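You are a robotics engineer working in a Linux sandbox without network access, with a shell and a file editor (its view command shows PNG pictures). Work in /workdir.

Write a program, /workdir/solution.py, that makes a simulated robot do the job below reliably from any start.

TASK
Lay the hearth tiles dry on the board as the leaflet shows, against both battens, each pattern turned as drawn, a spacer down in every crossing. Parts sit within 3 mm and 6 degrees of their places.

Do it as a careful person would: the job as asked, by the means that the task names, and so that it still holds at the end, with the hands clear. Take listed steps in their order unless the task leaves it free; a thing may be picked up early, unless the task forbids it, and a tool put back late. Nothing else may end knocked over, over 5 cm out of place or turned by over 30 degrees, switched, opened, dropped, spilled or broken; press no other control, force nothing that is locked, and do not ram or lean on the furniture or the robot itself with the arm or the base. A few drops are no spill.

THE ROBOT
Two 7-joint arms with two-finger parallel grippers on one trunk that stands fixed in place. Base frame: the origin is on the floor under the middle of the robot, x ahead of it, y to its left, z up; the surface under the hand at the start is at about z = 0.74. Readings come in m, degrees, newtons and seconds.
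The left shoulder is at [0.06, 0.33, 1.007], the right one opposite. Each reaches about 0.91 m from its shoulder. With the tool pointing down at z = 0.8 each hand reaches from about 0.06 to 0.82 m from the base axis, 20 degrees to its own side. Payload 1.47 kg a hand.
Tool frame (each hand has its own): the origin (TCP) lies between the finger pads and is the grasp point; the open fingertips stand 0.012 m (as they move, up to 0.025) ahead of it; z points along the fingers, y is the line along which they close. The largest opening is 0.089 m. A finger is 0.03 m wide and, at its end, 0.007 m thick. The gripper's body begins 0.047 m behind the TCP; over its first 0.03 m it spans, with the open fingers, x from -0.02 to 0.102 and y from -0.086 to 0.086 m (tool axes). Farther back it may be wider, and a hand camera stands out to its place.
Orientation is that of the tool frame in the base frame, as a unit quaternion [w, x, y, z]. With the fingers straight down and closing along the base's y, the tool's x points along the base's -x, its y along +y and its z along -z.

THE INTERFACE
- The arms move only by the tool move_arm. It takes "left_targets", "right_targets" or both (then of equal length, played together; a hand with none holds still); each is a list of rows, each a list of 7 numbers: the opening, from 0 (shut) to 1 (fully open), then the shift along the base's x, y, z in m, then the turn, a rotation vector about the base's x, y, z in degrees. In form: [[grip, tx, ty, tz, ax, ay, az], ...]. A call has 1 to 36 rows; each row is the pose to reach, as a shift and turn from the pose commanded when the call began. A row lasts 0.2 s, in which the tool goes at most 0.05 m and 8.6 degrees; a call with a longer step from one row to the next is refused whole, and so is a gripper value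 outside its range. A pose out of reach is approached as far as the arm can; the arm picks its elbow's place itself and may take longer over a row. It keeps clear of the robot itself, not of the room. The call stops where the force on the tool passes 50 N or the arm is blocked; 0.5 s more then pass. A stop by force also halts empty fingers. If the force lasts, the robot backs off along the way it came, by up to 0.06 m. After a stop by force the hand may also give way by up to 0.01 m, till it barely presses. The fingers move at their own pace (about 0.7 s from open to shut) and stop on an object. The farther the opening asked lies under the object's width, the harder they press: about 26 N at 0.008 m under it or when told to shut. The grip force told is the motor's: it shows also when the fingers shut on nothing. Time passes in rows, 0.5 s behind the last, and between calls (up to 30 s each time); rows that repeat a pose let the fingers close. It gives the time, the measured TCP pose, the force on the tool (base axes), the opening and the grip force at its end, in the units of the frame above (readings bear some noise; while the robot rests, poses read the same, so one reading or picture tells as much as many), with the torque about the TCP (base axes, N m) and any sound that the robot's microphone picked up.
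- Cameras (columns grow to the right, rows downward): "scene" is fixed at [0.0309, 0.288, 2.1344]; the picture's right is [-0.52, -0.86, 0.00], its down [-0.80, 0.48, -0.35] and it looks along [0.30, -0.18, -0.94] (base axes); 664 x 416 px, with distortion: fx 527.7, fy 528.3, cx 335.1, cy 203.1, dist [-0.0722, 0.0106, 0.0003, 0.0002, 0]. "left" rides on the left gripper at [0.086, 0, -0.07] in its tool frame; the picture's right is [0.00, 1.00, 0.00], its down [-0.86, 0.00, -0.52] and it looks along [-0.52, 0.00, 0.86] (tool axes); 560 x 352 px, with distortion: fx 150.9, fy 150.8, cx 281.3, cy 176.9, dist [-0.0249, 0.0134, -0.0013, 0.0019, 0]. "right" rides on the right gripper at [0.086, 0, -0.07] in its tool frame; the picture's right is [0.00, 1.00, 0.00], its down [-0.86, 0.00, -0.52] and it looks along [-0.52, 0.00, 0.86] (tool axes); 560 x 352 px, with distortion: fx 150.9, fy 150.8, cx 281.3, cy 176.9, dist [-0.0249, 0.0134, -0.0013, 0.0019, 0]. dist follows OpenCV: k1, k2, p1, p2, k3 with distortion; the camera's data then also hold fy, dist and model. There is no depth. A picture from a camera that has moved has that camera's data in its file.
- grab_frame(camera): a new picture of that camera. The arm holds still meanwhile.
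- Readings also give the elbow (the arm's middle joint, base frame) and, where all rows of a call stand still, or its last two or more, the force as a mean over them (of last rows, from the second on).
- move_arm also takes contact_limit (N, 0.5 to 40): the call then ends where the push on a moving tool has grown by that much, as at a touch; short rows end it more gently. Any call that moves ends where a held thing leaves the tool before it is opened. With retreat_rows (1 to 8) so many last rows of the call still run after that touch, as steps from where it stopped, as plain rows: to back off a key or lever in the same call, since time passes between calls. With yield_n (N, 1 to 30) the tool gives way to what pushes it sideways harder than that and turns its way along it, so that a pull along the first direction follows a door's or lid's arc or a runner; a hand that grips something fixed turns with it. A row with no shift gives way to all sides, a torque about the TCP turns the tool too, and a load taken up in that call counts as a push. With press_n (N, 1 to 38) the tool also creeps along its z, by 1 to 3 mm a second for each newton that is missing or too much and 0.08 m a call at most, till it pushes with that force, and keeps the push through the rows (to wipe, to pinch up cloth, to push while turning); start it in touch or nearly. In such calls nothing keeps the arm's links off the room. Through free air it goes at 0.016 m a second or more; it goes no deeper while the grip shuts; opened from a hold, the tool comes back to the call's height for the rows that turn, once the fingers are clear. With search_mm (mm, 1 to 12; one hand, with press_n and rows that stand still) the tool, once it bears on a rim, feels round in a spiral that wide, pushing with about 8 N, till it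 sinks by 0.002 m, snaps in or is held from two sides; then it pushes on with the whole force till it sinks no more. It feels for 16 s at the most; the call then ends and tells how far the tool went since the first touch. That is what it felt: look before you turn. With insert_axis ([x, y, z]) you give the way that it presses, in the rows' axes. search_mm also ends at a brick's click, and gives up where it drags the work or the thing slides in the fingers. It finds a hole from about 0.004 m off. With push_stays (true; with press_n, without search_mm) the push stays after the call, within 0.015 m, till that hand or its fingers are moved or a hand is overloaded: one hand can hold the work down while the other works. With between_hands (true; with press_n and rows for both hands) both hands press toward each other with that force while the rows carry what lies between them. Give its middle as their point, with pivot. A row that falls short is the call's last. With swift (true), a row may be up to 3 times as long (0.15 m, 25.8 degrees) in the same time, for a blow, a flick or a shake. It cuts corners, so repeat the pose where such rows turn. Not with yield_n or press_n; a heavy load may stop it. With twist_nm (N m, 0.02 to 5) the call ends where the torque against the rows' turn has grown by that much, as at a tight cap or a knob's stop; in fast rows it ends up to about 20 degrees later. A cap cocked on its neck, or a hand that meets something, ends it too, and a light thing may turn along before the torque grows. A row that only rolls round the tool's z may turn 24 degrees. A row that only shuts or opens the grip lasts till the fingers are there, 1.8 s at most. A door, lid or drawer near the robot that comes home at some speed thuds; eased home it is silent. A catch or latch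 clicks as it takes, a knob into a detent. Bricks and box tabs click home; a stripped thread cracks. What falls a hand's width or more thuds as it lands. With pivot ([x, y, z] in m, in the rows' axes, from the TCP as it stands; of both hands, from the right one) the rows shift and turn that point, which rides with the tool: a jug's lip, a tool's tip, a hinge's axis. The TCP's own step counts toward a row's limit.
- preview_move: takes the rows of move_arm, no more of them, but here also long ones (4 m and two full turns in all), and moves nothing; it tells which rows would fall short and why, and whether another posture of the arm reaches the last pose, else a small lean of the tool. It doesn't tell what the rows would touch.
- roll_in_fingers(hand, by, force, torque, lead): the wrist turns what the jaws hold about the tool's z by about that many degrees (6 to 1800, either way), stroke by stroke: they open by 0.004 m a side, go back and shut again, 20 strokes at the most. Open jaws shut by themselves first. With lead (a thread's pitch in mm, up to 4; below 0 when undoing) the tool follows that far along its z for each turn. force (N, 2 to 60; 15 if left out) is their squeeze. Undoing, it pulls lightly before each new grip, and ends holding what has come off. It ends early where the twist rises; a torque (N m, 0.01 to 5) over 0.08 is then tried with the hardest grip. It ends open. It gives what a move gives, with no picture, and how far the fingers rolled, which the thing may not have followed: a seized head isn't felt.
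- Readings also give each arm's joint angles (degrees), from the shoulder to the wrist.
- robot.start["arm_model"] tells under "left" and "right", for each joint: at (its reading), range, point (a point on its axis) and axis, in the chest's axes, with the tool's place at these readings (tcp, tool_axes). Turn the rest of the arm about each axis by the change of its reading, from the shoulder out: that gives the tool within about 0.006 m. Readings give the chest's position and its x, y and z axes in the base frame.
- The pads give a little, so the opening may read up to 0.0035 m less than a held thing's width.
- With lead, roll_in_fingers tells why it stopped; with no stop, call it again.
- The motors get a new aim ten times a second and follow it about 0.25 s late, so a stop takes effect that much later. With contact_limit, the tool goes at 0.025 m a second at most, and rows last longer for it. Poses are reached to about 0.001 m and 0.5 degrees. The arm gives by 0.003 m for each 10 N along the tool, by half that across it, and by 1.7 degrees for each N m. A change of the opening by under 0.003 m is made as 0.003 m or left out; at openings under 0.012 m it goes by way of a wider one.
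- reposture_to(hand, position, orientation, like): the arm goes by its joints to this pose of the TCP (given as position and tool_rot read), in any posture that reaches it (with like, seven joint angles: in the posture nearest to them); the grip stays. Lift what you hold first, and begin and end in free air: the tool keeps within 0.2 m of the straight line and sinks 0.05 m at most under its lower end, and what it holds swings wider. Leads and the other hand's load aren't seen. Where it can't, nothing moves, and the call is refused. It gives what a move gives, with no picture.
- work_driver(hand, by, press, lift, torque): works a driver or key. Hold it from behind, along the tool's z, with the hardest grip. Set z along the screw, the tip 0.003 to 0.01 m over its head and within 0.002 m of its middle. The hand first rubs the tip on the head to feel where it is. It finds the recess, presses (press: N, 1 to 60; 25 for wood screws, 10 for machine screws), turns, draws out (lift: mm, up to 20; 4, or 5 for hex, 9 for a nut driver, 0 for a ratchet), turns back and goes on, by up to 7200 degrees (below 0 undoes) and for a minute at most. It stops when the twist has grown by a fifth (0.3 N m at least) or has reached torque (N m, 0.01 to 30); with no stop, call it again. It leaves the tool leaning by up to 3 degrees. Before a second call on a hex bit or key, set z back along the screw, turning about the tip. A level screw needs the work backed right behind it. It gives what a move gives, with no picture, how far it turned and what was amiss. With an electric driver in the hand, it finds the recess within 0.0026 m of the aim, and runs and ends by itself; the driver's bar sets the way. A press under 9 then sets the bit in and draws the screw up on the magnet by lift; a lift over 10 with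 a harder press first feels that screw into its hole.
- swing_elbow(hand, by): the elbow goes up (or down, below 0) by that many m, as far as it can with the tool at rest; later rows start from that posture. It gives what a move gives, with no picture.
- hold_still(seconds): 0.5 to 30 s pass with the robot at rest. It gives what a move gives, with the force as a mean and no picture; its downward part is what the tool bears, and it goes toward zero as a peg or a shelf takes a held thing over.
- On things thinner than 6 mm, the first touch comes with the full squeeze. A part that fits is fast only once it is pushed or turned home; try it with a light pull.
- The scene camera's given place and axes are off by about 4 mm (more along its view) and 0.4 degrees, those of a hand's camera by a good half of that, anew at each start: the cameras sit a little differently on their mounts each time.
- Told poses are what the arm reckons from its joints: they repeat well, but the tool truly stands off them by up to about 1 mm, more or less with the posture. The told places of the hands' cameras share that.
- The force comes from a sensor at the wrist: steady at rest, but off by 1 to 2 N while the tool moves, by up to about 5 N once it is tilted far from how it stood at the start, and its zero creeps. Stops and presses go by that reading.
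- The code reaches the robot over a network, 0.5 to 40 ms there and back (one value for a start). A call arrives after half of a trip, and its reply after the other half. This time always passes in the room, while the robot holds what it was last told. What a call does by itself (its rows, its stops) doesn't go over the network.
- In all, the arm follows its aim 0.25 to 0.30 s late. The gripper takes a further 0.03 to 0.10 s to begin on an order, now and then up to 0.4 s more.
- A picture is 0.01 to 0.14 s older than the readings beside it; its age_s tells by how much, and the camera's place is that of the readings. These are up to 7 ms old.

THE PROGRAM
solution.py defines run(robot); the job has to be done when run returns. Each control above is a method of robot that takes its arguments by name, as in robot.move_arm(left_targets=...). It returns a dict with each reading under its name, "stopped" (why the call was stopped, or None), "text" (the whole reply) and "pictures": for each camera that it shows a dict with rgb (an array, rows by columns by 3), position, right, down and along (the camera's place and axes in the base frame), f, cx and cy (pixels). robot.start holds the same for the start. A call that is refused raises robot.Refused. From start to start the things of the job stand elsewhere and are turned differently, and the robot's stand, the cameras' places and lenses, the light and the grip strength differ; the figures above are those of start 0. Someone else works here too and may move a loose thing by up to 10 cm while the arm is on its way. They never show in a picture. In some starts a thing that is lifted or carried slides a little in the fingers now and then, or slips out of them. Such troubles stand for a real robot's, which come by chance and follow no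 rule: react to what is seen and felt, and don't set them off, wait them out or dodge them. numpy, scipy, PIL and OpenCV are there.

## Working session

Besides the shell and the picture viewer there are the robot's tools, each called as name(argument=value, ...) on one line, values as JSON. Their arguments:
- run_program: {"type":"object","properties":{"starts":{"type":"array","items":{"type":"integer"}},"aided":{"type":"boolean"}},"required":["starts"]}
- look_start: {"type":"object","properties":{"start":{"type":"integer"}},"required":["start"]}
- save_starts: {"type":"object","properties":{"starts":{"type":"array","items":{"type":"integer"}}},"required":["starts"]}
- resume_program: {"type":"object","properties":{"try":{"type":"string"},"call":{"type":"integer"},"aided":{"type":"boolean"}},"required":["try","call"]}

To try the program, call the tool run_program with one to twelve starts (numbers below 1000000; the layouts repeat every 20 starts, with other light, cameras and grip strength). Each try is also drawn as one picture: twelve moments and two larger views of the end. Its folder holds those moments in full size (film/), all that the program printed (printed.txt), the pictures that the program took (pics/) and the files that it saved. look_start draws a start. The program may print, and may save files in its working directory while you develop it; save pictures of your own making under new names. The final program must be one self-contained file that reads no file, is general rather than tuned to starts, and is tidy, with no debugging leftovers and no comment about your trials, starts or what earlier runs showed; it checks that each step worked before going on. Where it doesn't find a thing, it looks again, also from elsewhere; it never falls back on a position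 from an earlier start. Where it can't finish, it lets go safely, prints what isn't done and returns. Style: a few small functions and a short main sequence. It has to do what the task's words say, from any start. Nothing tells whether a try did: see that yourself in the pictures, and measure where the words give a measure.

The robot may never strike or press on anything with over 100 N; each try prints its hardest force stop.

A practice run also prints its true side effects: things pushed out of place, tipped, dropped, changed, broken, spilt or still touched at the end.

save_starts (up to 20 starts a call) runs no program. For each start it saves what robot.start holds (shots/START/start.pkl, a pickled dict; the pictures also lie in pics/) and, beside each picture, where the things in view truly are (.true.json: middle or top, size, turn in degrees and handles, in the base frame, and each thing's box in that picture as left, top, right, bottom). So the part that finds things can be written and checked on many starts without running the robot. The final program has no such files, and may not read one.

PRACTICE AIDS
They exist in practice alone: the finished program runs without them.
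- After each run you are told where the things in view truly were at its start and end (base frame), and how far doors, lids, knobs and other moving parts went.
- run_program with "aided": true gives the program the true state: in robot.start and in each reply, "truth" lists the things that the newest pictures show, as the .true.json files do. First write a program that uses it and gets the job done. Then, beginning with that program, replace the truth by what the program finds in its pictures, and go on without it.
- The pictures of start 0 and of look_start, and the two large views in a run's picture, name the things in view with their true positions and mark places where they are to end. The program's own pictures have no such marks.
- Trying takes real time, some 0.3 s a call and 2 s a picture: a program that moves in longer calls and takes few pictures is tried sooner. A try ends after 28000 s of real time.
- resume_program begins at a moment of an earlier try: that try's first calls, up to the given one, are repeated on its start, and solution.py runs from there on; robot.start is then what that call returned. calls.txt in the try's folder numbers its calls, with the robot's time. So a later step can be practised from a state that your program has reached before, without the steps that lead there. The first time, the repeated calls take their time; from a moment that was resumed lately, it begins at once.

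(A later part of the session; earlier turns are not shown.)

```bash
cd /workdir && cat src/c_hand.py src/d_job.py
```

```text
# ---------------------------------------------------------------- hands
# A stance is the TCP's (x, y, z, yaw, lean, roll). At yaw 0 the camera is on the robot's side of
# the fingers, which close along y; a lean swings the fingertips away from the camera.

CAMERA = np.array([86.0, 0.0, -70.0])
HULL = np.array([(x, y, z) for xs, half, z in (((-15, 15), 45, 25), ((-20, 102), 86, -47), ((-45, 120), 86, -130))
                 for x in np.linspace(*xs, 3) for y in (-half, 0, half)])
PAD, KNUCKLE = 6.45, 13.0  # a finger's thickness at its tip, and from 8 mm above that
CRUISE = 820.0


def tool_axes(stance):
    (c, s), (u, v), (p, q) = map(heading, stance[3:])
    return np.array([[-c * u, -s, c * v], [-s * u, c, s * v], [-v, 0, -u]]) @ [[1, 0, 0], [0, p, -q], [0, q, p]]


def stance_of(position, axes):
    angles = np.arctan2(-axes[1, 0], -axes[0, 0]), np.arcsin(-axes[2, 0]), np.arctan2(-axes[2, 1], -axes[2, 2])
    return np.r_[position, np.degrees(angles)]


def tip_length(opening):
    return np.interp(opening, (0, 12, 52, 62, 89), (25, 25.5, 23.3, 21.2, 13))


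def tips_at(xy, z, yaw, lean, opening):
    """The stance that has the fingertips at xy and their lowest corner at height z."""
    ahead, down = heading(lean)[::-1] * tip_length(opening)
    corner = 12 * abs(np.sin(np.radians(lean)))
    return np.r_[xy - ahead * heading(yaw), z + down + corner, yaw, lean, 0]


def raised(stance, by):
    return stance + (0, 0, by, 0, 0, 0)


def finger_prints(stance, opening):
    """Points on the fingertips, and on the knuckles above them."""
    tip, gap = tip_length(opening), opening / 2
    return np.array([(x, y * side, z) for x in np.linspace(-15, 15, 5) for side in (-1, 1) for y, z in (
        (gap, tip), (gap + PAD, tip), (gap + KNUCKLE, tip - 8))]) @ tool_axes(stance).T + stance[:3]


class Hand:
    def __init__(self, robot, name):
        self.robot, self.name, self.side = robot, name, 1 if name == 'left' else -1
        self.shoulder = np.array([60.0, 330.0 * self.side, 1007.0])
        self.home = np.array([330.0, 420.0 * self.side, 990.0, 60.0 * self.side, 0.0, 0.0])
        self.mount, self.rise, self.asked = np.zeros(6), 0.0, 89.0
        self.stopped = self.tangled = False
        self.board = self.evidence = None
        self.read(robot.start, 1)

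    def read(self, reply, trust):
        """Take in a reply, and draw the aim that share of the way toward the measured pose."""
        w, x, y, z = reply[self.name + '_tool_rot']
        turn = Rotation.from_quat([x, y, z, w])
        self.position = 1000 * np.array(reply[self.name + '_position']) - (0, 0, self.rise)
        self.opening = 1000 * reply[self.name + '_opening']
        self.joints = reply[self.name + '_joint angles']
        if trust == 1:
            self.aim, self.turn = self.position, turn
        self.aim = self.aim + trust * (self.position - self.aim)
        self.turn = Rotation.from_rotvec(trust * (turn * self.turn.inv()).as_rotvec()) * self.turn

    @property
    def stance(self):
        return stance_of(self.aim, self.turn.as_matrix())

    @property
    def holds(self):
        return self.opening > self.asked + 4

    @property
    def wound_up(self):
        """Whether the arm has got into an odd posture, or the shoulder's joints have wandered toward their limits."""
        return self.tangled or max(abs(self.joints[0]), abs(self.joints[2])) > 125

    def fingertips(self):
        return self.position + tip_length(self.opening) * self.turn.as_matrix()[:, 2]

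    def call(self, control, **arguments):
        try:
            return getattr(self.robot, control)(**arguments)
        except self.robot.Refused as refusal:
            raise Trouble(f'the robot refused a call ({refusal})') from refusal

    def bearing(self, point):
        return np.degrees(np.arctan2(point[1] - self.shoulder[1], point[0] - self.shoulder[0]))

    def wrist(self, stance):
        """The wrist's angle; it cannot pass through 0."""
        return self.side * (stance[3] - self.bearing(stance)) % 360

    def strain(self, stance):
        """A cost that grows toward the limits of the arm."""
        hub = stance[:3] - 247 * tool_axes(stance)[:, 2] - self.shoulder
        far, near = np.linalg.norm(hub), np.linalg.norm(hub[:2])
        return (np.interp(far, (650, 705, 720), (0, 3, 100)) + np.interp(near, (130, 160, 260), (100, 4, 0))
                + np.interp(abs(self.wrist(stance) - 180), (150, 163, 170), (0, 1, 100))
                + np.hypot(*stance[4:]) / 5 + max(0, -self.side * stance[1] - 30) / 40)

    def path(self, stances, step):
        """Stances at most a row apart that lead through these."""
        rows = [self.stance]
        for goal in stances:
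            last, goal = rows[-1], np.array(goal, float)
            goal[3] = (last[3] + self.side * (self.wrist(goal) - self.wrist(last))
                       + self.bearing(goal) - self.bearing(last))
            count = max(np.linalg.norm((goal - last)[:3]) / step, abs(goal - last)[3:].sum() / 8.3)
            rows += [*np.linspace(last, goal, int(count) + 2)[1:], goal]
        return rows[1:]

    def run_rows(self, rows, **options):
        """Play one call's stances; False if the hand did not get to the last."""
        turns = Rotation.from_matrix([tool_axes(row) for row in rows]) * self.turn.inv()
        targets = np.c_[np.full(len(rows), self.asked / 89), (np.array(rows)[:, :3] - self.aim) / 1000,
                        turns.as_rotvec(degrees=True)]
        reply = self.call('move_arm', **{self.name + '_targets': targets.tolist()}, **options)
        self.aim, self.turn = rows[-1][:3], turns[-1] * self.turn
        pressed = np.linalg.norm(reply[self.name + '_contact_force']) > 10
        self.stopped = bool(reply['stopped'] or pressed)
        self.read(reply, 0 if pressed else 0.3)
        arrived = not self.stopped and np.linalg.norm(self.position - rows[-1][:3]) < 3
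        if reply['stopped'] or not (arrived or pressed):
            self.read(reply, 1)
        if pressed: log('  PRESSED', reply[self.name + '_contact_force'], reply['stopped'], self.position)
        return arrived

    def feel(self, *stances, step=40, opening=None, **options):
        """Move through these stances, catching up once if the arm lags; False if it was stopped."""
        if opening is not None:
            self.asked = opening
        rows = self.path(stances, step)
        while rows:
            count = 36 if np.ptp([row[3] for row in [self.stance] + rows[:36]]) < 160 else 20
            batch, rows = rows[:count], rows[count:]
            if not self.run_rows(batch, **options):
                if not self.stopped: log('  SHORT', self.name, self.position - batch[-1][:3], self.joints)
                if self.stopped or not self.run_rows(self.path(batch[-1:], step)[:20], **options):
                    self.tangled |= not self.stopped
                    return False
        return True

    def move(self, *stances, **options):
        """Move through these stances; if something is in the way, go back a little the way it came."""
        way, held = np.array([self.stance] + self.path(stances, 15)), self.holds
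        if self.feel(*stances, **options):
            return
        if held and not self.holds:
            raise Trouble(f'a part slipped from the {self.name} hand')
        if not self.stopped:
            raise Trouble(f'the {self.name} hand fell short')
        off = way - self.stance
        reached = (np.linalg.norm(off[:, :3], axis=1) + abs(wrap(off[:, 3]))).argmin()
        self.feel(*way[max(0, reached - 5):max(1, reached)][::-1], step=15)
        raise Blocked(f'the {self.name} hand met something')

    def touch(self, stance, margin):
        """Feel down to a stance and that margin beyond; gives how far above it the hand was stopped."""
        free = self.feel(raised(stance, -margin), step=0.9, contact_limit=3)
        return -np.inf if free else self.position[2] - stance[2]

    def set_fingers(self, opening):
        self.asked = min(opening, 89)
        reply = self.call('move_arm', **{self.name + '_targets': [[self.asked / 89] + [0] * 6] * 3})
        self.read(reply, 0)

    def unfold(self):
        """Take up the posture that leaves the wrist its whole range, if the arm can."""
        x, y, z, w = Rotation.from_matrix(tool_axes(self.home)).as_quat()
        with suppress(Trouble):
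            self.read(self.call('reposture_to', hand=self.name, position=(self.home[:3] / 1000).tolist(),
                                orientation=[w, x, y, z], like=[30, -20, -20, 125, -10, 75, -115]), 1)
            self.tangled = False

    def view(self):
        return View(self.call('grab_frame', camera=self.name)['pictures'][self.name], self.mount, self.rise)


# ---------------------------------------------------------------- the work place

LEANS = (0, 6, -6, 12, -12, 20, -20)
FIELD = (180, -560), (900, 720)
FIXTURE_RIM, FIXTURE_TOP = 42, TABLE + 100  # room for a box's wooden holder, which looks like the table
# Each as the wrist's turn, the tile's place beside and ahead of the camera, and the camera's height.
GAUGE_VIEWS = [(45, 0, 0, 1000), (45, 70, 0, 890), (90, -70, 45, 890), (135, 0, 0, 890), (180, 70, 45, 890),
               (180, 0, 0, 1000), (225, -70, 0, 890), (270, 0, 55, 890), (315, 0, 0, 890)]


def part_matches(plan, kind, yaws, leeway):
    shape = KINDS[kind]
    return plan.matches(lambda points: draw_part(kind, points),
                        np.hypot(*shape.half) + 8, yaws, shape.shade, shape.worst + leeway)


def find_parts(plan, kinds, step, leeway=0.0):
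    """The parts of these kinds that a plan shows, the surest first."""
    found = [(misfit, Part(kind, pose)) for kind in kinds for misfit, pose in part_matches(
        plan, kind, np.arange(0, KINDS[kind].symmetry, step / 2 if kind == 'strip' else step), leeway)]
    parts = []
    for _, part in sorted(found, key=lambda match: match[0]):
        if all(outside(KINDS[other.kind].half, to_local(other.pose, part.pose[:2])) > 8 for other in parts):
            parts.append(part)
    return parts


def large(mask, width):
    """What is left of a mask where it is at least that many cells wide."""
    return cv2.morphologyEx(mask.astype('u1'), cv2.MORPH_OPEN, np.ones((width, width), 'u1')) > 0


def blobs(mask, step):
    """The labels of those patches of a mask that are much larger than a part; 0 elsewhere."""
    labels = ndimage.label(large(mask, 5))[0]
    return labels * (np.bincount(labels.ravel())[labels] * step ** 2 > 6500)


class Site:
    """The two hands, and what is known of the table. Laid parts have their pose in the board's frame."""

    def __init__(self, robot):
        self.hands = [Hand(robot, 'right'), Hand(robot, 'left')]
        self.hand = self.hands[0]
        self.room = self.taken = self.landed = self.lost = None
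        self.loose, self.laid, self.spots, self.failed, self.blanks, self.fixtures = [], [], [], [], [], []

    @property
    def board(self):
        """The board's pose as the hand at work has it; the two arms reckon a little differently."""
        return self.hand.board

    # ---- getting about

    def headroom(self, stance):
        """How far the gripper keeps from the things that lean back, like the leaflet."""
        if self.room is None:
            return 100.0
        points = stance[:3] + HULL @ tool_axes(stance).T
        points[:, 0] -= 0.45 * (points[:, 2] - TABLE)
        return ndimage.map_coordinates(self.room, ((points[:, :2] - FIELD[0]) / 2).T, order=0, mode='nearest').min()

    def sideroom(self, stance):
        """How far the gripper keeps from the fixtures that stand upright beside the work."""
        points = stance[:3] + HULL @ tool_axes(stance).T
        return min((np.maximum(outside(half, to_local(pose, points[:, :2])), 2 * (points[:, 2] - top)).min()
                    for pose, half, top in self.fixtures), default=100.0)

    def in_base(self, part):
        """A part on the board with its pose in the base frame."""
        return part._replace(pose=compose(self.board, part.pose))

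    def parts(self):
        """All known parts, in the base frame."""
        return self.loose + [self.in_base(part) for part in self.laid]

    def forget(self, part):
        """Strike the loose part that lies at this one's place off the list."""
        self.loose = [other for other in self.loose if np.linalg.norm(middle_of(other) - middle_of(part)) > 8]

    def letdowns(self, part):
        """How often a part that was seen at this place turned out not to be there."""
        return sum(np.linalg.norm(part.pose[:2] - spot) < 12 for spot in self.blanks)

    def blocks(self, but=None):
        """The table, the board and all parts but one, each as pose, half sizes and top."""
        blocks = [(compose(self.board, np.array(pose)), half, top) for pose, half, top in GROUND_BLOCKS]
        for part in self.parts():
            if part is not but:
                half = KNOB if part.kind == 'spacer' and part.base == SEAT else KINDS[part.kind].half
                blocks.append((part.pose, half, part.base + KINDS[part.kind].height))
        return blocks

    def clearance(self, points, but=None):
        """How far points keep from the blocks; height counts threefold."""
        return min(np.maximum(outside(half, to_local(pose, points[:, :2])), 3 * (points[:, 2] - top)).min()
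                   for pose, half, top in self.blocks(but))

    def cost(self, hand, stance):
        setbacks = sum(name == hand.name and np.linalg.norm(old[:3] - stance[:3]) < 40
                       and abs(wrap(old[3] - stance[3])) < 40 for name, old in self.failed)
        return (hand.strain(stance) + np.interp(self.headroom(stance), (0, 8, 35), (30, 5, 0))
                + np.interp(self.sideroom(stance), (-60, 0, 8, 35), (90, 30, 5, 0)) + 6 * setbacks)

    def travel(self, hand, goal, opening=None, height=CRUISE, step=40):
        """Rise, cross at that height, drawing back from tall things as needed, and come down to goal."""
        if hand is not self.hand:
            self.draw_back()
            self.hand = hand
        start = hand.stance
        ends = [raised(end, max(0, height - end[2])) for end in (start, goal)]

        def route(back):
            lane = max(start[0], goal[0]) - back
            way = [ends[0], *(np.r_[min(end[0], lane), end[1:]] for end in ends), ends[1], goal]
            return [b for a, b in zip([start] + way, way) if abs(b - a).max() > 0.01] or [goal]

        def worst(back):
            return max(self.cost(hand, row) for row in hand.path(route(back), 40)) + back / 60

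        way = route(min(range(0, 200, 40), key=worst))
        try:
            if start[2] < height - 1 and opening not in (None, hand.asked):
                hand.move(way.pop(0))
            hand.move(*way or [goal], opening=opening, step=step)
        except Blocked:
            self.failed.append((hand.name, goal))
            raise

    def draw_back(self):
        """Take the hand at work to its own side, and unfold its arm there if need be."""
        hand = self.hand
        with suppress(Trouble):
            self.travel(hand, hand.home)
        if hand.wound_up and hand.position[2] > 900:
            log('  UNFOLD', hand.name, hand.joints)
            hand.unfold()
        if np.linalg.norm(hand.position - hand.home[:3]) > 60:
            raise Trouble(f'the {hand.name} hand does not get clear')

    def look(self, hand, point, yaw, height=890, lead=0, opening=None, aside=0):
        """A view from over point, at about that yaw, with the point lead toward the fingers."""
        if hand is self.hand and hand.wound_up and not hand.holds:
            self.draw_back()
        stances = [np.r_[point + turned((CAMERA[0] - lead, aside), yaw + by), height + CAMERA[2], yaw + by, 0, 0]
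                   for by in range(-180, 180, 15)]
        self.travel(hand, min(stances, key=lambda s: self.cost(hand, s) + abs(s[3] - yaw) / 45), opening)
        return hand.view()

    # ---- the board

    def board_edges(self, view):
        """The rows of the board's outline that show in a view, of the sides that show fairly well."""
        rows = BOARD_OUTLINE
        share = (SLAB + 11 - rows[:, 2:3]) / (view.eye[2] - rows[:, 2:3])
        over = rows[:, :2] + share * (to_local(self.board, view.eye[:2]) - rows[:, :2])
        shown = view.pixels(at_height(to_world(self.board, rows[:, :2]), rows[:, 2]))[1]
        for part in filter(None, self.laid + [self.landed]):
            shown &= outside(KINDS[part.kind].half, to_local(part.pose, over)) > 7
        return rows[shown & ((rows[:, 3:] @ rows[shown, 3:].T > 0.5).sum(1) >= 6)]

    def find_board(self, views):
        """Find the board anywhere at first, later within a push of where it was."""
        plan = Plan(views, *FIELD, SLAB, 4)
        plan.tones = board_marks(plan.tones)
        known = self.board is not None
        yaws = self.board[2] + np.arange(-30, 31, 3) if known else np.arange(0, 360, 3)
        fits = []
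        for misfit, middle in plan.matches(draw_board, 190, yaws, 1, 0.45):
            if len(fits) < 4 and not (known and np.linalg.norm(to_local(self.board, middle[:2]) - BOARD_MIDDLE) > 150):
                view = min(views, key=lambda view: np.linalg.norm(view.eye[:2] - middle[:2]))
                board, agreed = fit(view, BOARD_OUTLINE, compose(middle, np.r_[-BOARD_MIDDLE, 0]), 6, 2.5)
                fits.append((misfit + (1 - agreed) / 2, board))
        log('  find_board', [round(float(f[0]), 2) for f in fits])
        doubt, board = min(fits, key=lambda found: found[0], default=(1, None))
        if doubt > 0.55:
            raise Trouble('the board is not to be seen')
        for hand in self.hands:
            hand.board, hand.evidence = board, np.eye(3)

    def look_for_board(self, hand):
        middle = to_world(self.board, BOARD_MIDDLE)
        self.find_board([self.look(hand, middle + (0, y * hand.side), 90 * hand.side, 990) for y in (-80, 60)])

    def board_in(self, view):
        """The board's pose in a close view; None if it is not about where it was."""
        rows = self.board_edges(view)
        if len(rows):
            board, agreed = fit(view, rows, self.board, 2, 0.6)
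            if agreed < 0.8 or abs(relative(self.board, board)).max() > 1.5: log('  board', self.hand.name, relative(self.board, board), agreed, len(rows))
            if agreed > 0.65 and slab_shows(view, rows, board):
                return board
        log('  BOARD not seen', len(rows))
        return None

    def look_at_work(self, hand, point, yaw, lead=0, opening=None, height=890):
        """A view from over a point of the board, which also keeps the board's pose up to date."""
        for _ in range(2):
            view = self.look(hand, to_world(self.board, point), yaw, height, lead, opening)
            board = self.board_in(view)
            if board is not None:
                rows = self.board_edges(view)
                distances = np.linalg.norm(at_height(to_world(board, rows[:, :2]), SLAB) - view.eye, axis=1)
                arms = lever(rows) * (200 / distances[:, None]) ** 2
                hand.evidence = 0.6 * hand.evidence + arms.T @ arms + np.eye(3)
                change = np.linalg.solve(hand.evidence, arms.T @ arms @ relative(hand.board, board))
                hand.board = compose(hand.board, change)
                return view
            self.look_for_board(hand)
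        raise Trouble('the board is not to be made out')

    def gauge_height(self, hand):
        """Find by touch how far the hand's told height is off."""
        self.look_for_board(hand)
        middle = to_world(self.board, BOARD_MIDDLE)
        bearing = hand.bearing(middle)
        spot = tips_at(middle - 45 * heading(bearing), SLAB, bearing + 90 * hand.side, 0, 0)
        self.travel(hand, raised(spot, 12), 0)
        rise = hand.touch(spot, 6)
        if abs(rise) > 4:
            raise Trouble('the board is not to be felt')
        hand.rise, hand.aim = hand.rise + rise, hand.aim - (0, 0, rise)

    def gauge_camera(self, hand):
        """Find the camera's mount from views all round a rosette tile."""
        spot = min((part.pose[:2] for part in self.loose if part.kind == 'blue'), default=None,
                   key=lambda spot: np.linalg.norm(spot - hand.shoulder[:2]))
        if spot is None:
            raise Trouble('no rosette tile is to be seen')
        views, poses = [], []
        for turn, aside, lead, height in GAUGE_VIEWS:
            views.append(self.look(hand, spot, hand.bearing(spot) + turn * hand.side, height, lead, aside=aside))
            found = find_parts(Plan(views[-1:], spot - 60, spot + 60, TABLE + 11, 1.5), ['blue'], 7.5, 0.15)
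            if not found:
                raise Trouble('the rosette tile is gone')
            poses.append(found[0].pose)
            record(self, views[-1], 'gauge', 'blue', poses[-1], None)
        mount, doubt = calibrate(views, poses)
        log('gauge', hand.name, hand.rise, mount, doubt)
        if doubt > 1.2:
            raise Trouble('the views of the rosette tile disagree')
        hand.mount = mount

    # ---- the table

    def map_table(self, plan):
        """Note the leaflets and fixtures that a plan shows; gives the mask of the table that they leave free."""
        wood = large(plan.seen & (np.linalg.norm(plan.tones[..., :2], axis=-1) < 0.13), 15)
        middle, size, yaw = cv2.minAreaRect(plan.xy[wood].astype('f4'))
        free = outside(np.array(size) / 2, to_local(np.r_[middle, yaw], plan.xy)) < -4
        free &= outside(BOARD_HALF, to_local(self.board, plan.xy) - BOARD_MIDDLE) > 4
        tall = np.maximum.accumulate(blobs(free & (plan.tones[..., 1] < -0.1), plan.step) > 0)
        self.room = ndimage.distance_transform_edt(~tall) * plan.step
        boxes = blobs(tall & (plan.tones[..., 1] < -0.45), plan.step)
        spans = [plan.xy[boxes == label] for label in np.unique(boxes)[1:]]
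        self.fixtures = [(np.r_[(span.min(0) + span.max(0)) / 2, 0], np.ptp(span, axis=0) / 2 + FIXTURE_RIM, FIXTURE_TOP)
                         for span in spans]
        debug_keep(tall)
        return free & plan.seen & ~tall

    def survey(self):
        """Sweep the table with both hands for the board, the loose parts and what stands tall."""
        xs = [490] if self.board is None else to_world(self.board, BOARD_MIDDLE)[0] + np.array([-140, 30])
        spots = [*((x, 330, 90) for x in xs), (xs[-1], 380, 180), *((x, 70, 90) for x in xs[::-1])]
        views = [self.look(hand, np.array([x, y * hand.side]), yaw * hand.side, 1030)
                 for hand in sorted(self.hands, key=lambda hand: hand is not self.hand) for x, y, yaw in spots]
        self.find_board(views)
        plan = Plan(views, *FIELD, TABLE + 11)
        free = self.map_table(plan) & (np.linalg.norm(plan.xy - to_world(self.board, BOARD_MIDDLE), axis=-1) < 580)
        parts = [part for part in find_parts(plan, KINDS, 10, 0.25)
                 if free[tuple(np.round((part.pose[:2] - FIELD[0]) / plan.step).astype(int))]]
        parts.sort(key=self.letdowns)
        missing = Counter(kind for kind, _ in leaflet()) - Counter(part.kind for part in self.laid)
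        self.loose = [part for kind in missing for part in [p for p in parts if p.kind == kind][:missing[kind]]]
        debug_survey(self, plan)


def measure(view, kind, pose, base, shift, turn):
    """The exact pose of a part that stands on base near that pose, and the support for it."""
    top = base + KINDS[kind].height
    half, foot = KNOB if kind == 'spacer' else KINDS[kind].half, top if kind in ('spacer', 'strip') else base
    for reach in ((shift, turn), (1.5, 2)):
        pose, agreed = fit(view, box_outline(half, pose, foot, top, view.eye), pose, *reach)
    return pose, agreed
```

```bash
cd /workdir && sed -n 1,330p src/e_steps.py
```

```text
def locate(site, view, part):
    """A part on the board as a view shows it, if it lies near its pose and is turned much like it."""
    world, shape = compose(site.board, part.pose), KINDS[part.kind]
    if part.kind == 'strip':
        pose = measure(view, 'strip', world, SLAB, (15, 6), 8)[0]
        face = to_world(pose, mesh(*(np.arange(3 - half, half - 2, 2) for half in shape.half)))
        tones, seen = view.sample(view.tones, at_height(face, SLAB + shape.height))
        found = [pose] if np.mean(seen & (tones[..., 2] < -0.4)) > 0.85 else []
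        MISFIT[0] = np.mean(seen & (tones[..., 2] < -0.4))
    else:
        plan = Plan([view], world[:2] - 62, world[:2] + 62, part.base + shape.height, 0.6)
        joints = [side for side in range(0, 360, 90) if part.kind != 'spacer' and site.clearance(
            at_height(to_world(world, [heading(side) * 43]), SLAB + 3)) < 4]
        matches = detail_matches(plan, part.kind, world[2] + np.arange(-12, 12.1, 1.2), joints=joints)
        found = [pose for _, pose in matches if np.linalg.norm(pose[:2] - world[:2]) < 20]
        MISFIT[0] = matches[0][0] if matches else 1
    return part._replace(pose=relative(site.board, found[0])) if found else None


def inspect(site, hand, part, yaw):
    """Look closely at a part on the table; gives it as it lies now."""
    kind, shape = part.kind, KINDS[part.kind]
    for _ in range(3):
        view = site.look(hand, part.pose[:2], yaw, lead=max(0, shape.half[0] - 26), opening=grip_width(kind) + 10)
        plan = Plan([view], part.pose[:2] - 150, part.pose[:2] + 150, TABLE + shape.height, 1.5)
        seen = min((other for other in find_parts(plan, [kind], 7.5)
                    if outside(BOARD_HALF, to_local(site.board, other.pose[:2]) - BOARD_MIDDLE) > 0),
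                   default=None, key=lambda other: np.linalg.norm(other.pose[:2] - part.pose[:2]))
        site.forget(part)
        if seen is None:
            break
        pose, agreed = measure(view, kind, seen.pose, TABLE, 4, 8)
        record(site, view, 'inspect', kind, pose, pose)
        moved, part = np.linalg.norm(pose[:2] - part.pose[:2]), Part(kind, pose)
        if moved > 6 or agreed < 0.6: log('  inspect', kind, pose, moved, agreed)
        site.forget(part)
        site.loose.append(part)
        if moved < (4 if kind == 'spacer' else 12) and agreed > 0.5:
            return part
    site.blanks.append(part.pose[:2])
    site.lost = seen and part
    raise Trouble(f'no {kind} part lies where one was seen')


def look_for(site, kind, spot, yaw):
    """A stray part of a kind as three views of a spot show it to lie; None if they show none."""
    known = [part for part in site.parts() if part.kind == kind]
    aside, height = (110, 895) if kind == 'spacer' else (70, 940)
    views = [site.look(site.hand, spot, yaw, height, 25, 70, side * aside) for side in (-1, 1, 0)]
    for view in views: record(site, view, 'stray', kind, spot, None)
    lies = spacer_lies(views, spot, known) if kind == 'spacer' else face_lies(views, kind, spot, site.blocks())
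    log('  lies', [(round(float(m), 2), middle_of(p).round(0).tolist(), round(float(p.pose[2])), round(float(np.hypot(*p.tilt)))) for m, p in lies[:1]], true_near(spot, kind))
    return cheapest([(KINDS[kind].stray, None)] + [
        (misfit + 0.07 * site.letdowns(part), part) for misfit, part in lies
        if all(np.linalg.norm((middle_of(part) - middle_of(other))[:2]) > 12 for other in known)])[1]


def find_lost(site):
    """Look for the part that has strayed, where it was and then round about; gives it as it has come to lie."""
    hand, kind, spot = site.hand, site.lost.kind, site.lost.pose[:2]
    site.loose = [part for part in site.loose if part is not site.lost]
    site.lost, yaw = None, hand.stance[3]
    for spot in [spot, spot, *(spot + 80 * heading(way) for way in range(0, 360, 72))]:
        with suppress(Trouble):
            part = look_for(site, kind, spot, yaw)
            if part and np.linalg.norm(part.pose[:2] - spot) > 35:
                part = look_for(site, kind, part.pose[:2], yaw)
            if part:
                upright = np.hypot(*part.tilt) < (10 if kind == 'spacer' else 1)
                site.lost = part._replace(tilt=(0.0, 0.0)) if upright else part
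                site.loose.append(site.lost)
                return site.lost
        yaw = hand.stance[3] + 70 * np.sign(180 - hand.wrist(hand.stance)) * hand.side
    raise Trouble(f'the {kind} part is not to be seen where it was')


# ---------------------------------------------------------------- taking and putting down

Grip = namedtuple('Grip', 'kind quarter lean lands')


def grip_width(kind):
    return 2 * (KNOB if kind == 'spacer' else KINDS[kind].half)[1]


def grip_stance(grip, part, lift=0):
    """The stance for a grip on a part, or that much off it square to the part's face."""
    depth = 15.5 if grip.kind == 'spacer' else 3.5
    level = tips_at(np.zeros(2), depth + lift, part.pose[2] + grip.quarter, grip.lean, grip_width(grip.kind))
    turn = tilting(part.tilt)
    return stance_of(turn @ level[:3] + (*part.pose[:2], part.base), turn @ tool_axes(level))


def put_stance(site, grip):
    return grip_stance(grip, Part(grip.kind, compose(site.board, grip.lands), SEAT if grip.kind == 'spacer' else SLAB))


def landing(kind, place, quarter):
    """Where a part is put down: short of its place, with room for the finger on the inner side."""
    if kind == 'spacer':
        return place
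    closing = abs(heading(place[2] + quarter + 90)) > 0.5
    return place + np.r_[np.where(closing, 16, 8) * (1, -1), 0]


def finger_room(site, take, part):
    return min(site.clearance(finger_prints(take, grip_width(part.kind) + 10), part), site.sideroom(take))


def take_cost(site, hand, take, part):
    return site.cost(hand, take) + np.interp(finger_room(site, take, part), (-5, 1, 4, 10), (40, 10, 2, 0))


def grips(site, hand, part, place):
    """(cost, grip) for each way of moving a part to a place."""
    kind = part.kind
    for quarter in range(0, 360, 180 if kind == 'strip' else 90):
        for lean in LEANS:
            take = grip_stance(Grip(kind, quarter, lean, None), part)
            cost = take_cost(site, hand, take, part)
            for twist in range(0, 360, KINDS[kind].symmetry):
                grip = Grip(kind, quarter, lean, landing(kind, place + (0, 0, twist), quarter))
                put = put_stance(site, grip)
                effort = np.linalg.norm(put[:2] - take[:2]) / 100 + abs(hand.wrist(put) - hand.wrist(take)) / 180
                yield cost + site.cost(hand, put) + effort, grip


def cheapest(ways):
    return min(ways, key=lambda way: way[0])


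def rolled(hand, kind):
    """Whether the hand holds a strip that lay on its side."""
    return kind == 'strip' and abs(hand.opening - KINDS[kind].height) < 1.5


def grasp(site, hand, part, take, above):
    """Come down from above and close the fingers on a part."""
    width, site.lost = grip_width(part.kind), part
    site.travel(hand, above, width + 10)
    if not hand.feel(take, step=3, contact_limit=5) and hand.position[2] > take[2] + 2.5:
        site.failed.append((hand.name, take))
        raise Trouble(f'the fingers met something beside the {part.kind} part')
    hand.set_fingers(max(0, width - 10))
    if abs(hand.opening - width) > 2.5 and not rolled(hand, part.kind):
        log('  grip', hand.opening)
        site.blanks.append(part.pose[:2])
        hand.set_fingers(hand.opening + 10 if hand.holds else width + 10)
        raise Trouble(f'the {part.kind} part is not in the grip')
    site.forget(part)
    site.taken = take


def drag(site, hand, part, shift):
    """Slide a part with the shut fingertips pressed on its middle."""
    def cost(spot):
        room = site.clearance(finger_prints(raised(spot, 2), 0), part)
        return site.cost(hand, spot) + 4 * max(0, 5 - room) + abs(wrap(spot[3] - hand.stance[3])) / 180

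    top = middle_of(part) + (0, 0, KINDS[part.kind].height / 2)
    spot = min((tips_at(top[:2], top[2], hand.stance[3] + by, lean, 0)
                for by in range(0, 360, 30) for lean in LEANS), key=cost)
    site.travel(hand, raised(spot, 25), 0)
    if not -8 < hand.touch(spot, 8) < 15:
        raise Trouble(f'the {part.kind} part is not to be felt')
    start = raised(hand.stance, -2)
    end = start + np.r_[shift * (1 + 0.4 / np.linalg.norm(shift)), 0, 0, 0, 0]
    hand.move(start, step=3)
    hand.feel(end, end, step=3, contact_limit=12)
    hand.move(raised(hand.stance, 12), step=6)
    log('  DRAG', hand.name, part.kind, shift, hand.stance[:2] - end[:2])


def make_room(site, hand, part, takes):
    """Slide a hemmed-in part to where the fingers get at it in one of these stances."""
    shape = KINDS[part.kind]
    rim = on_part(part, mesh(*(np.linspace(-half, half, 9) for half in shape.half)).reshape(-1, 2), shape.height / 2)

    def merit(shift):
        way = np.concatenate([rim + share * shift for share in np.linspace(0.2, 1, 5)])
        room = min(8, max(finger_room(site, take + np.r_[shift, 0, 0, 0], part) for take in takes))
        return room + 10 * min(0, site.clearance(way, part) - 1) - np.linalg.norm(shift) / 15

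    shift = max((length * np.r_[heading(way), 0] for way in range(0, 360, 15) for length in (8, 16, 26, 40)), key=merit)
    site.lost = part
    drag(site, hand, part, shift[:2])
    site.forget(part)
    site.lost = part._replace(pose=part.pose + shift)


def stand_up(site, part):
    """Take a fallen spacer by its knob, from the side if need be, and stand it on a free spot of the table."""
    def put_cost(put):
        hull = at_height((put[:3] + HULL @ tool_axes(put).T)[:, :2], TABLE + 15)
        hull[:9, 2] = TABLE + 4
        crowding = 2 * max(0, 10 - site.clearance(hull, part))
        return site.cost(hand, put) + crowding + hull[:, 0].mean() / 100 + np.linalg.norm(put[:2] - take[:2]) / 100

    takes = [(raised(grip_stance(Grip('spacer', quarter, lean, None), part), 1.5), lean)
             for quarter in range(0, 360, 90) for lean in (20, 0, -20, -45, -70, -88)]
    _, hand, take, lean = cheapest((take_cost(site, hand, take, part), hand, take, lean) for hand in site.hands
                                   for take, lean in takes if tool_axes(take)[2, 2] < -0.7)
    put = min((tips_at(spot, TABLE + 15.5, yaw, max(lean, -70), 12)
               for spot in site.spots for yaw in range(0, 360, 20)), key=put_cost)
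    log('  STAND UP', hand.name, take, lean, finger_room(site, take, part), put, put_cost(put))
    grasp(site, hand, part, take, raised(take, 30))
    site.travel(hand, raised(put, 20), step=20)
    hand.touch(put, 6)
    log('  stood', hand.position[2] - put[2], hand.opening, hand.joints)
    hand.set_fingers(34)
    site.taken, site.lost, hand.tangled = None, Part('spacer', np.r_[hand.fingertips()[:2], 0]), True


def roll_back(site, grip):
    """Set a strip that lay on its side on a free spot of the table, and tip it over with one finger."""
    def put_cost(put):
        room = site.clearance(at_height(to_world(put[[0, 1, 3]], sweep), TABLE + 4))
        return site.cost(hand, put) + 5 * max(0, 5 - room) - back * heading(put[3] + 90) @ (middle - put[:2]) / 100

    hand, middle = site.hand, to_world(site.board, BOARD_MIDDLE)
    # It has rolled away from the board, so it is tipped back toward it.
    back = np.sign(tool_axes(site.taken)[:2, 1] @ (middle - site.taken[:2]))
    sweep = mesh(range(-60, 61, 10), back * np.arange(-60, 91, 10)).reshape(-1, 2)
    put = min((tips_at(spot, TABLE + 3.5, yaw, grip.lean, 14)
               for spot in site.spots for yaw in range(0, 360, 20)), key=put_cost)
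    carry(site, grip, raised(put, 20))
    hand.touch(put, 6)
    log('  ROLL', put, put_cost(put), hand.position[2] - put[2])
    hand.set_fingers(60)
    spot, way = hand.fingertips()[:2], back * heading(put[3] + 90)
    site.taken, site.lost = None, Part('strip', np.r_[spot + 20 * way, 0])
    hand.move(*(tips_at(spot + ahead * way, TABLE + 14, put[3], grip.lean, 60) for ahead in (-18, 50)), step=35)


def choose(site, kind, place):
    """The hand, part and grip for a place, after a close look: a part that has strayed, else the handiest."""
    parts = [find_lost(site)] if site.lost else [part for part in site.loose if part.kind == kind]
    if not parts:
        raise Trouble(f'no {kind} part is to be seen')
    _, grip, hand, part = cheapest((*cheapest(grips(site, hand, part, place)), hand, part)
                                   for part in parts for hand in site.hands)
    if not site.lost:
        part = inspect(site, hand, part, part.pose[2] + grip.quarter)
        _, grip = cheapest(grips(site, hand, part, place))
    log('  choice', hand.name, _, grip_stance(grip, part), finger_room(site, grip_stance(grip, part), part))
    return hand, part, grip


def pick(site, kind, place):
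    """Pick up a part for a place, first setting it upright or making room if need be; gives the grip on it."""
    for attempt in range(4):
        hand, part, grip = choose(site, kind, place)
        take = grip_stance(grip, part)
        if kind == 'spacer' and any(part.tilt):
            stand_up(site, part)
        elif kind != 'spacer' and finger_room(site, take, part) < -1 and attempt < 2:
            make_room(site, hand, part, [grip_stance(Grip(kind, quarter, 0, None), part)
                                         for quarter in range(0, 360, 180 if kind == 'strip' else 90)])
        elif max(hand.strain(take), hand.strain(put_stance(site, grip))) > 60:
            raise Trouble(f'the {kind} part is out of reach')
        else:
            grasp(site, hand, part, take, grip_stance(grip, part, 32))
            if any(part.tilt):
                hand.feel(raised(take, 16), grip_stance(grip, part._replace(tilt=(0, 0)), 22), step=10)
            if not rolled(hand, kind):
                return grip
            roll_back(site, grip)
    raise Trouble(f'the {kind} part does not stay upright')


def carry(site, grip, goal):
    """Take the part in the hand to goal, just clear of all that stands on the table and the board."""
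    tallest = SEAT + 26 if any(part.kind == 'spacer' for part in site.laid) else TABLE + 26
    site.travel(site.hand, goal, height=grip_stance(grip, Part(grip.kind, np.zeros(3), tallest + 8))[2], step=20)
    if not site.hand.holds:
        raise Trouble(f'the {grip.kind} part slipped from the fingers')


def set_down(site, grip):
    """Carry the part in the hand to where it is to land, and let go of it there."""
    hand = site.hand
    carry(site, grip, raised(put_stance(site, grip), 20))
    view = hand.view()
    record(site, view, 'held', grip.kind, grip.lands, grip.lands)
    if site.board_in(view) is None:
        site.look_at_work(hand, grip.lands[:2], hand.stance[3])
        carry(site, grip, raised(put_stance(site, grip), 20))
    put = put_stance(site, grip)
    hand.feel(raised(put, 12), step=4, contact_limit=3)
    height = hand.touch(put, 5)
    if abs(height - 1) > 1.2: log('  down', height, hand.opening)
    if not (hand.holds and -5 < height < 10):
        raise Trouble(f'the {grip.kind} part did not come down on the board')
    hand.set_fingers(grip_width(grip.kind) + 6)
    site.landed, site.taken, site.lost = Part(grip.kind, grip.lands, SLAB), None, None


def free_hand(site):
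    """After trouble, return what the hand holds to where it was, or note where it let a part slip."""
    hand = site.hand
    if site.taken is not None:
        if hand.holds:
            site.travel(hand, raised(site.taken, 25), step=20)
            hand.touch(site.taken, 5)
            hand.set_fingers(grip_width(site.lost.kind) + 10)
        site.taken, site.lost = None, Part(site.lost.kind, np.r_[hand.fingertips()[:2], 0])


# ---------------------------------------------------------------- laying

INWARD = np.array([[-1.0, 0.0], [0.0, 1.0]])
PECKS = sorted(((x, y) for x in (0, 0.8, -0.8, 1.6, -1.6, 2.4, -2.4) for y in (0, 0.7, -0.7, 1.4, -1.4)),
               key=lambda shift: np.hypot(shift[0], 1.3 * shift[1]))[:25]


def push_stance(site, part, place, axis, short, flip, lean):
    """The stance in which the shut fingers' back has a part that far short of its place along an axis."""
    half, height = KINDS[part.kind][:2]
    point = part.pose[:2] - INWARD[1 - axis] * max(0, 21 - half[1 - axis])
    point[axis] = place[axis]
    point -= INWARD[axis] * (half[axis] + PAD + short)
    return tips_at(to_world(site.board, point), SLAB + height - 6, site.board[2] + 90 * (1 - axis) + flip, lean, 0)


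def look_at_part(site, hand, part, yaw=None):
    """A part on the board as it lies now, None if it is not there; seen at that yaw, else slantwise."""
    lead = max(0, KINDS[part.kind].half[0] - 26)
    slant = hand.stance[3] + wrap(site.board[2] + 45 - hand.stance[3], 90)
```

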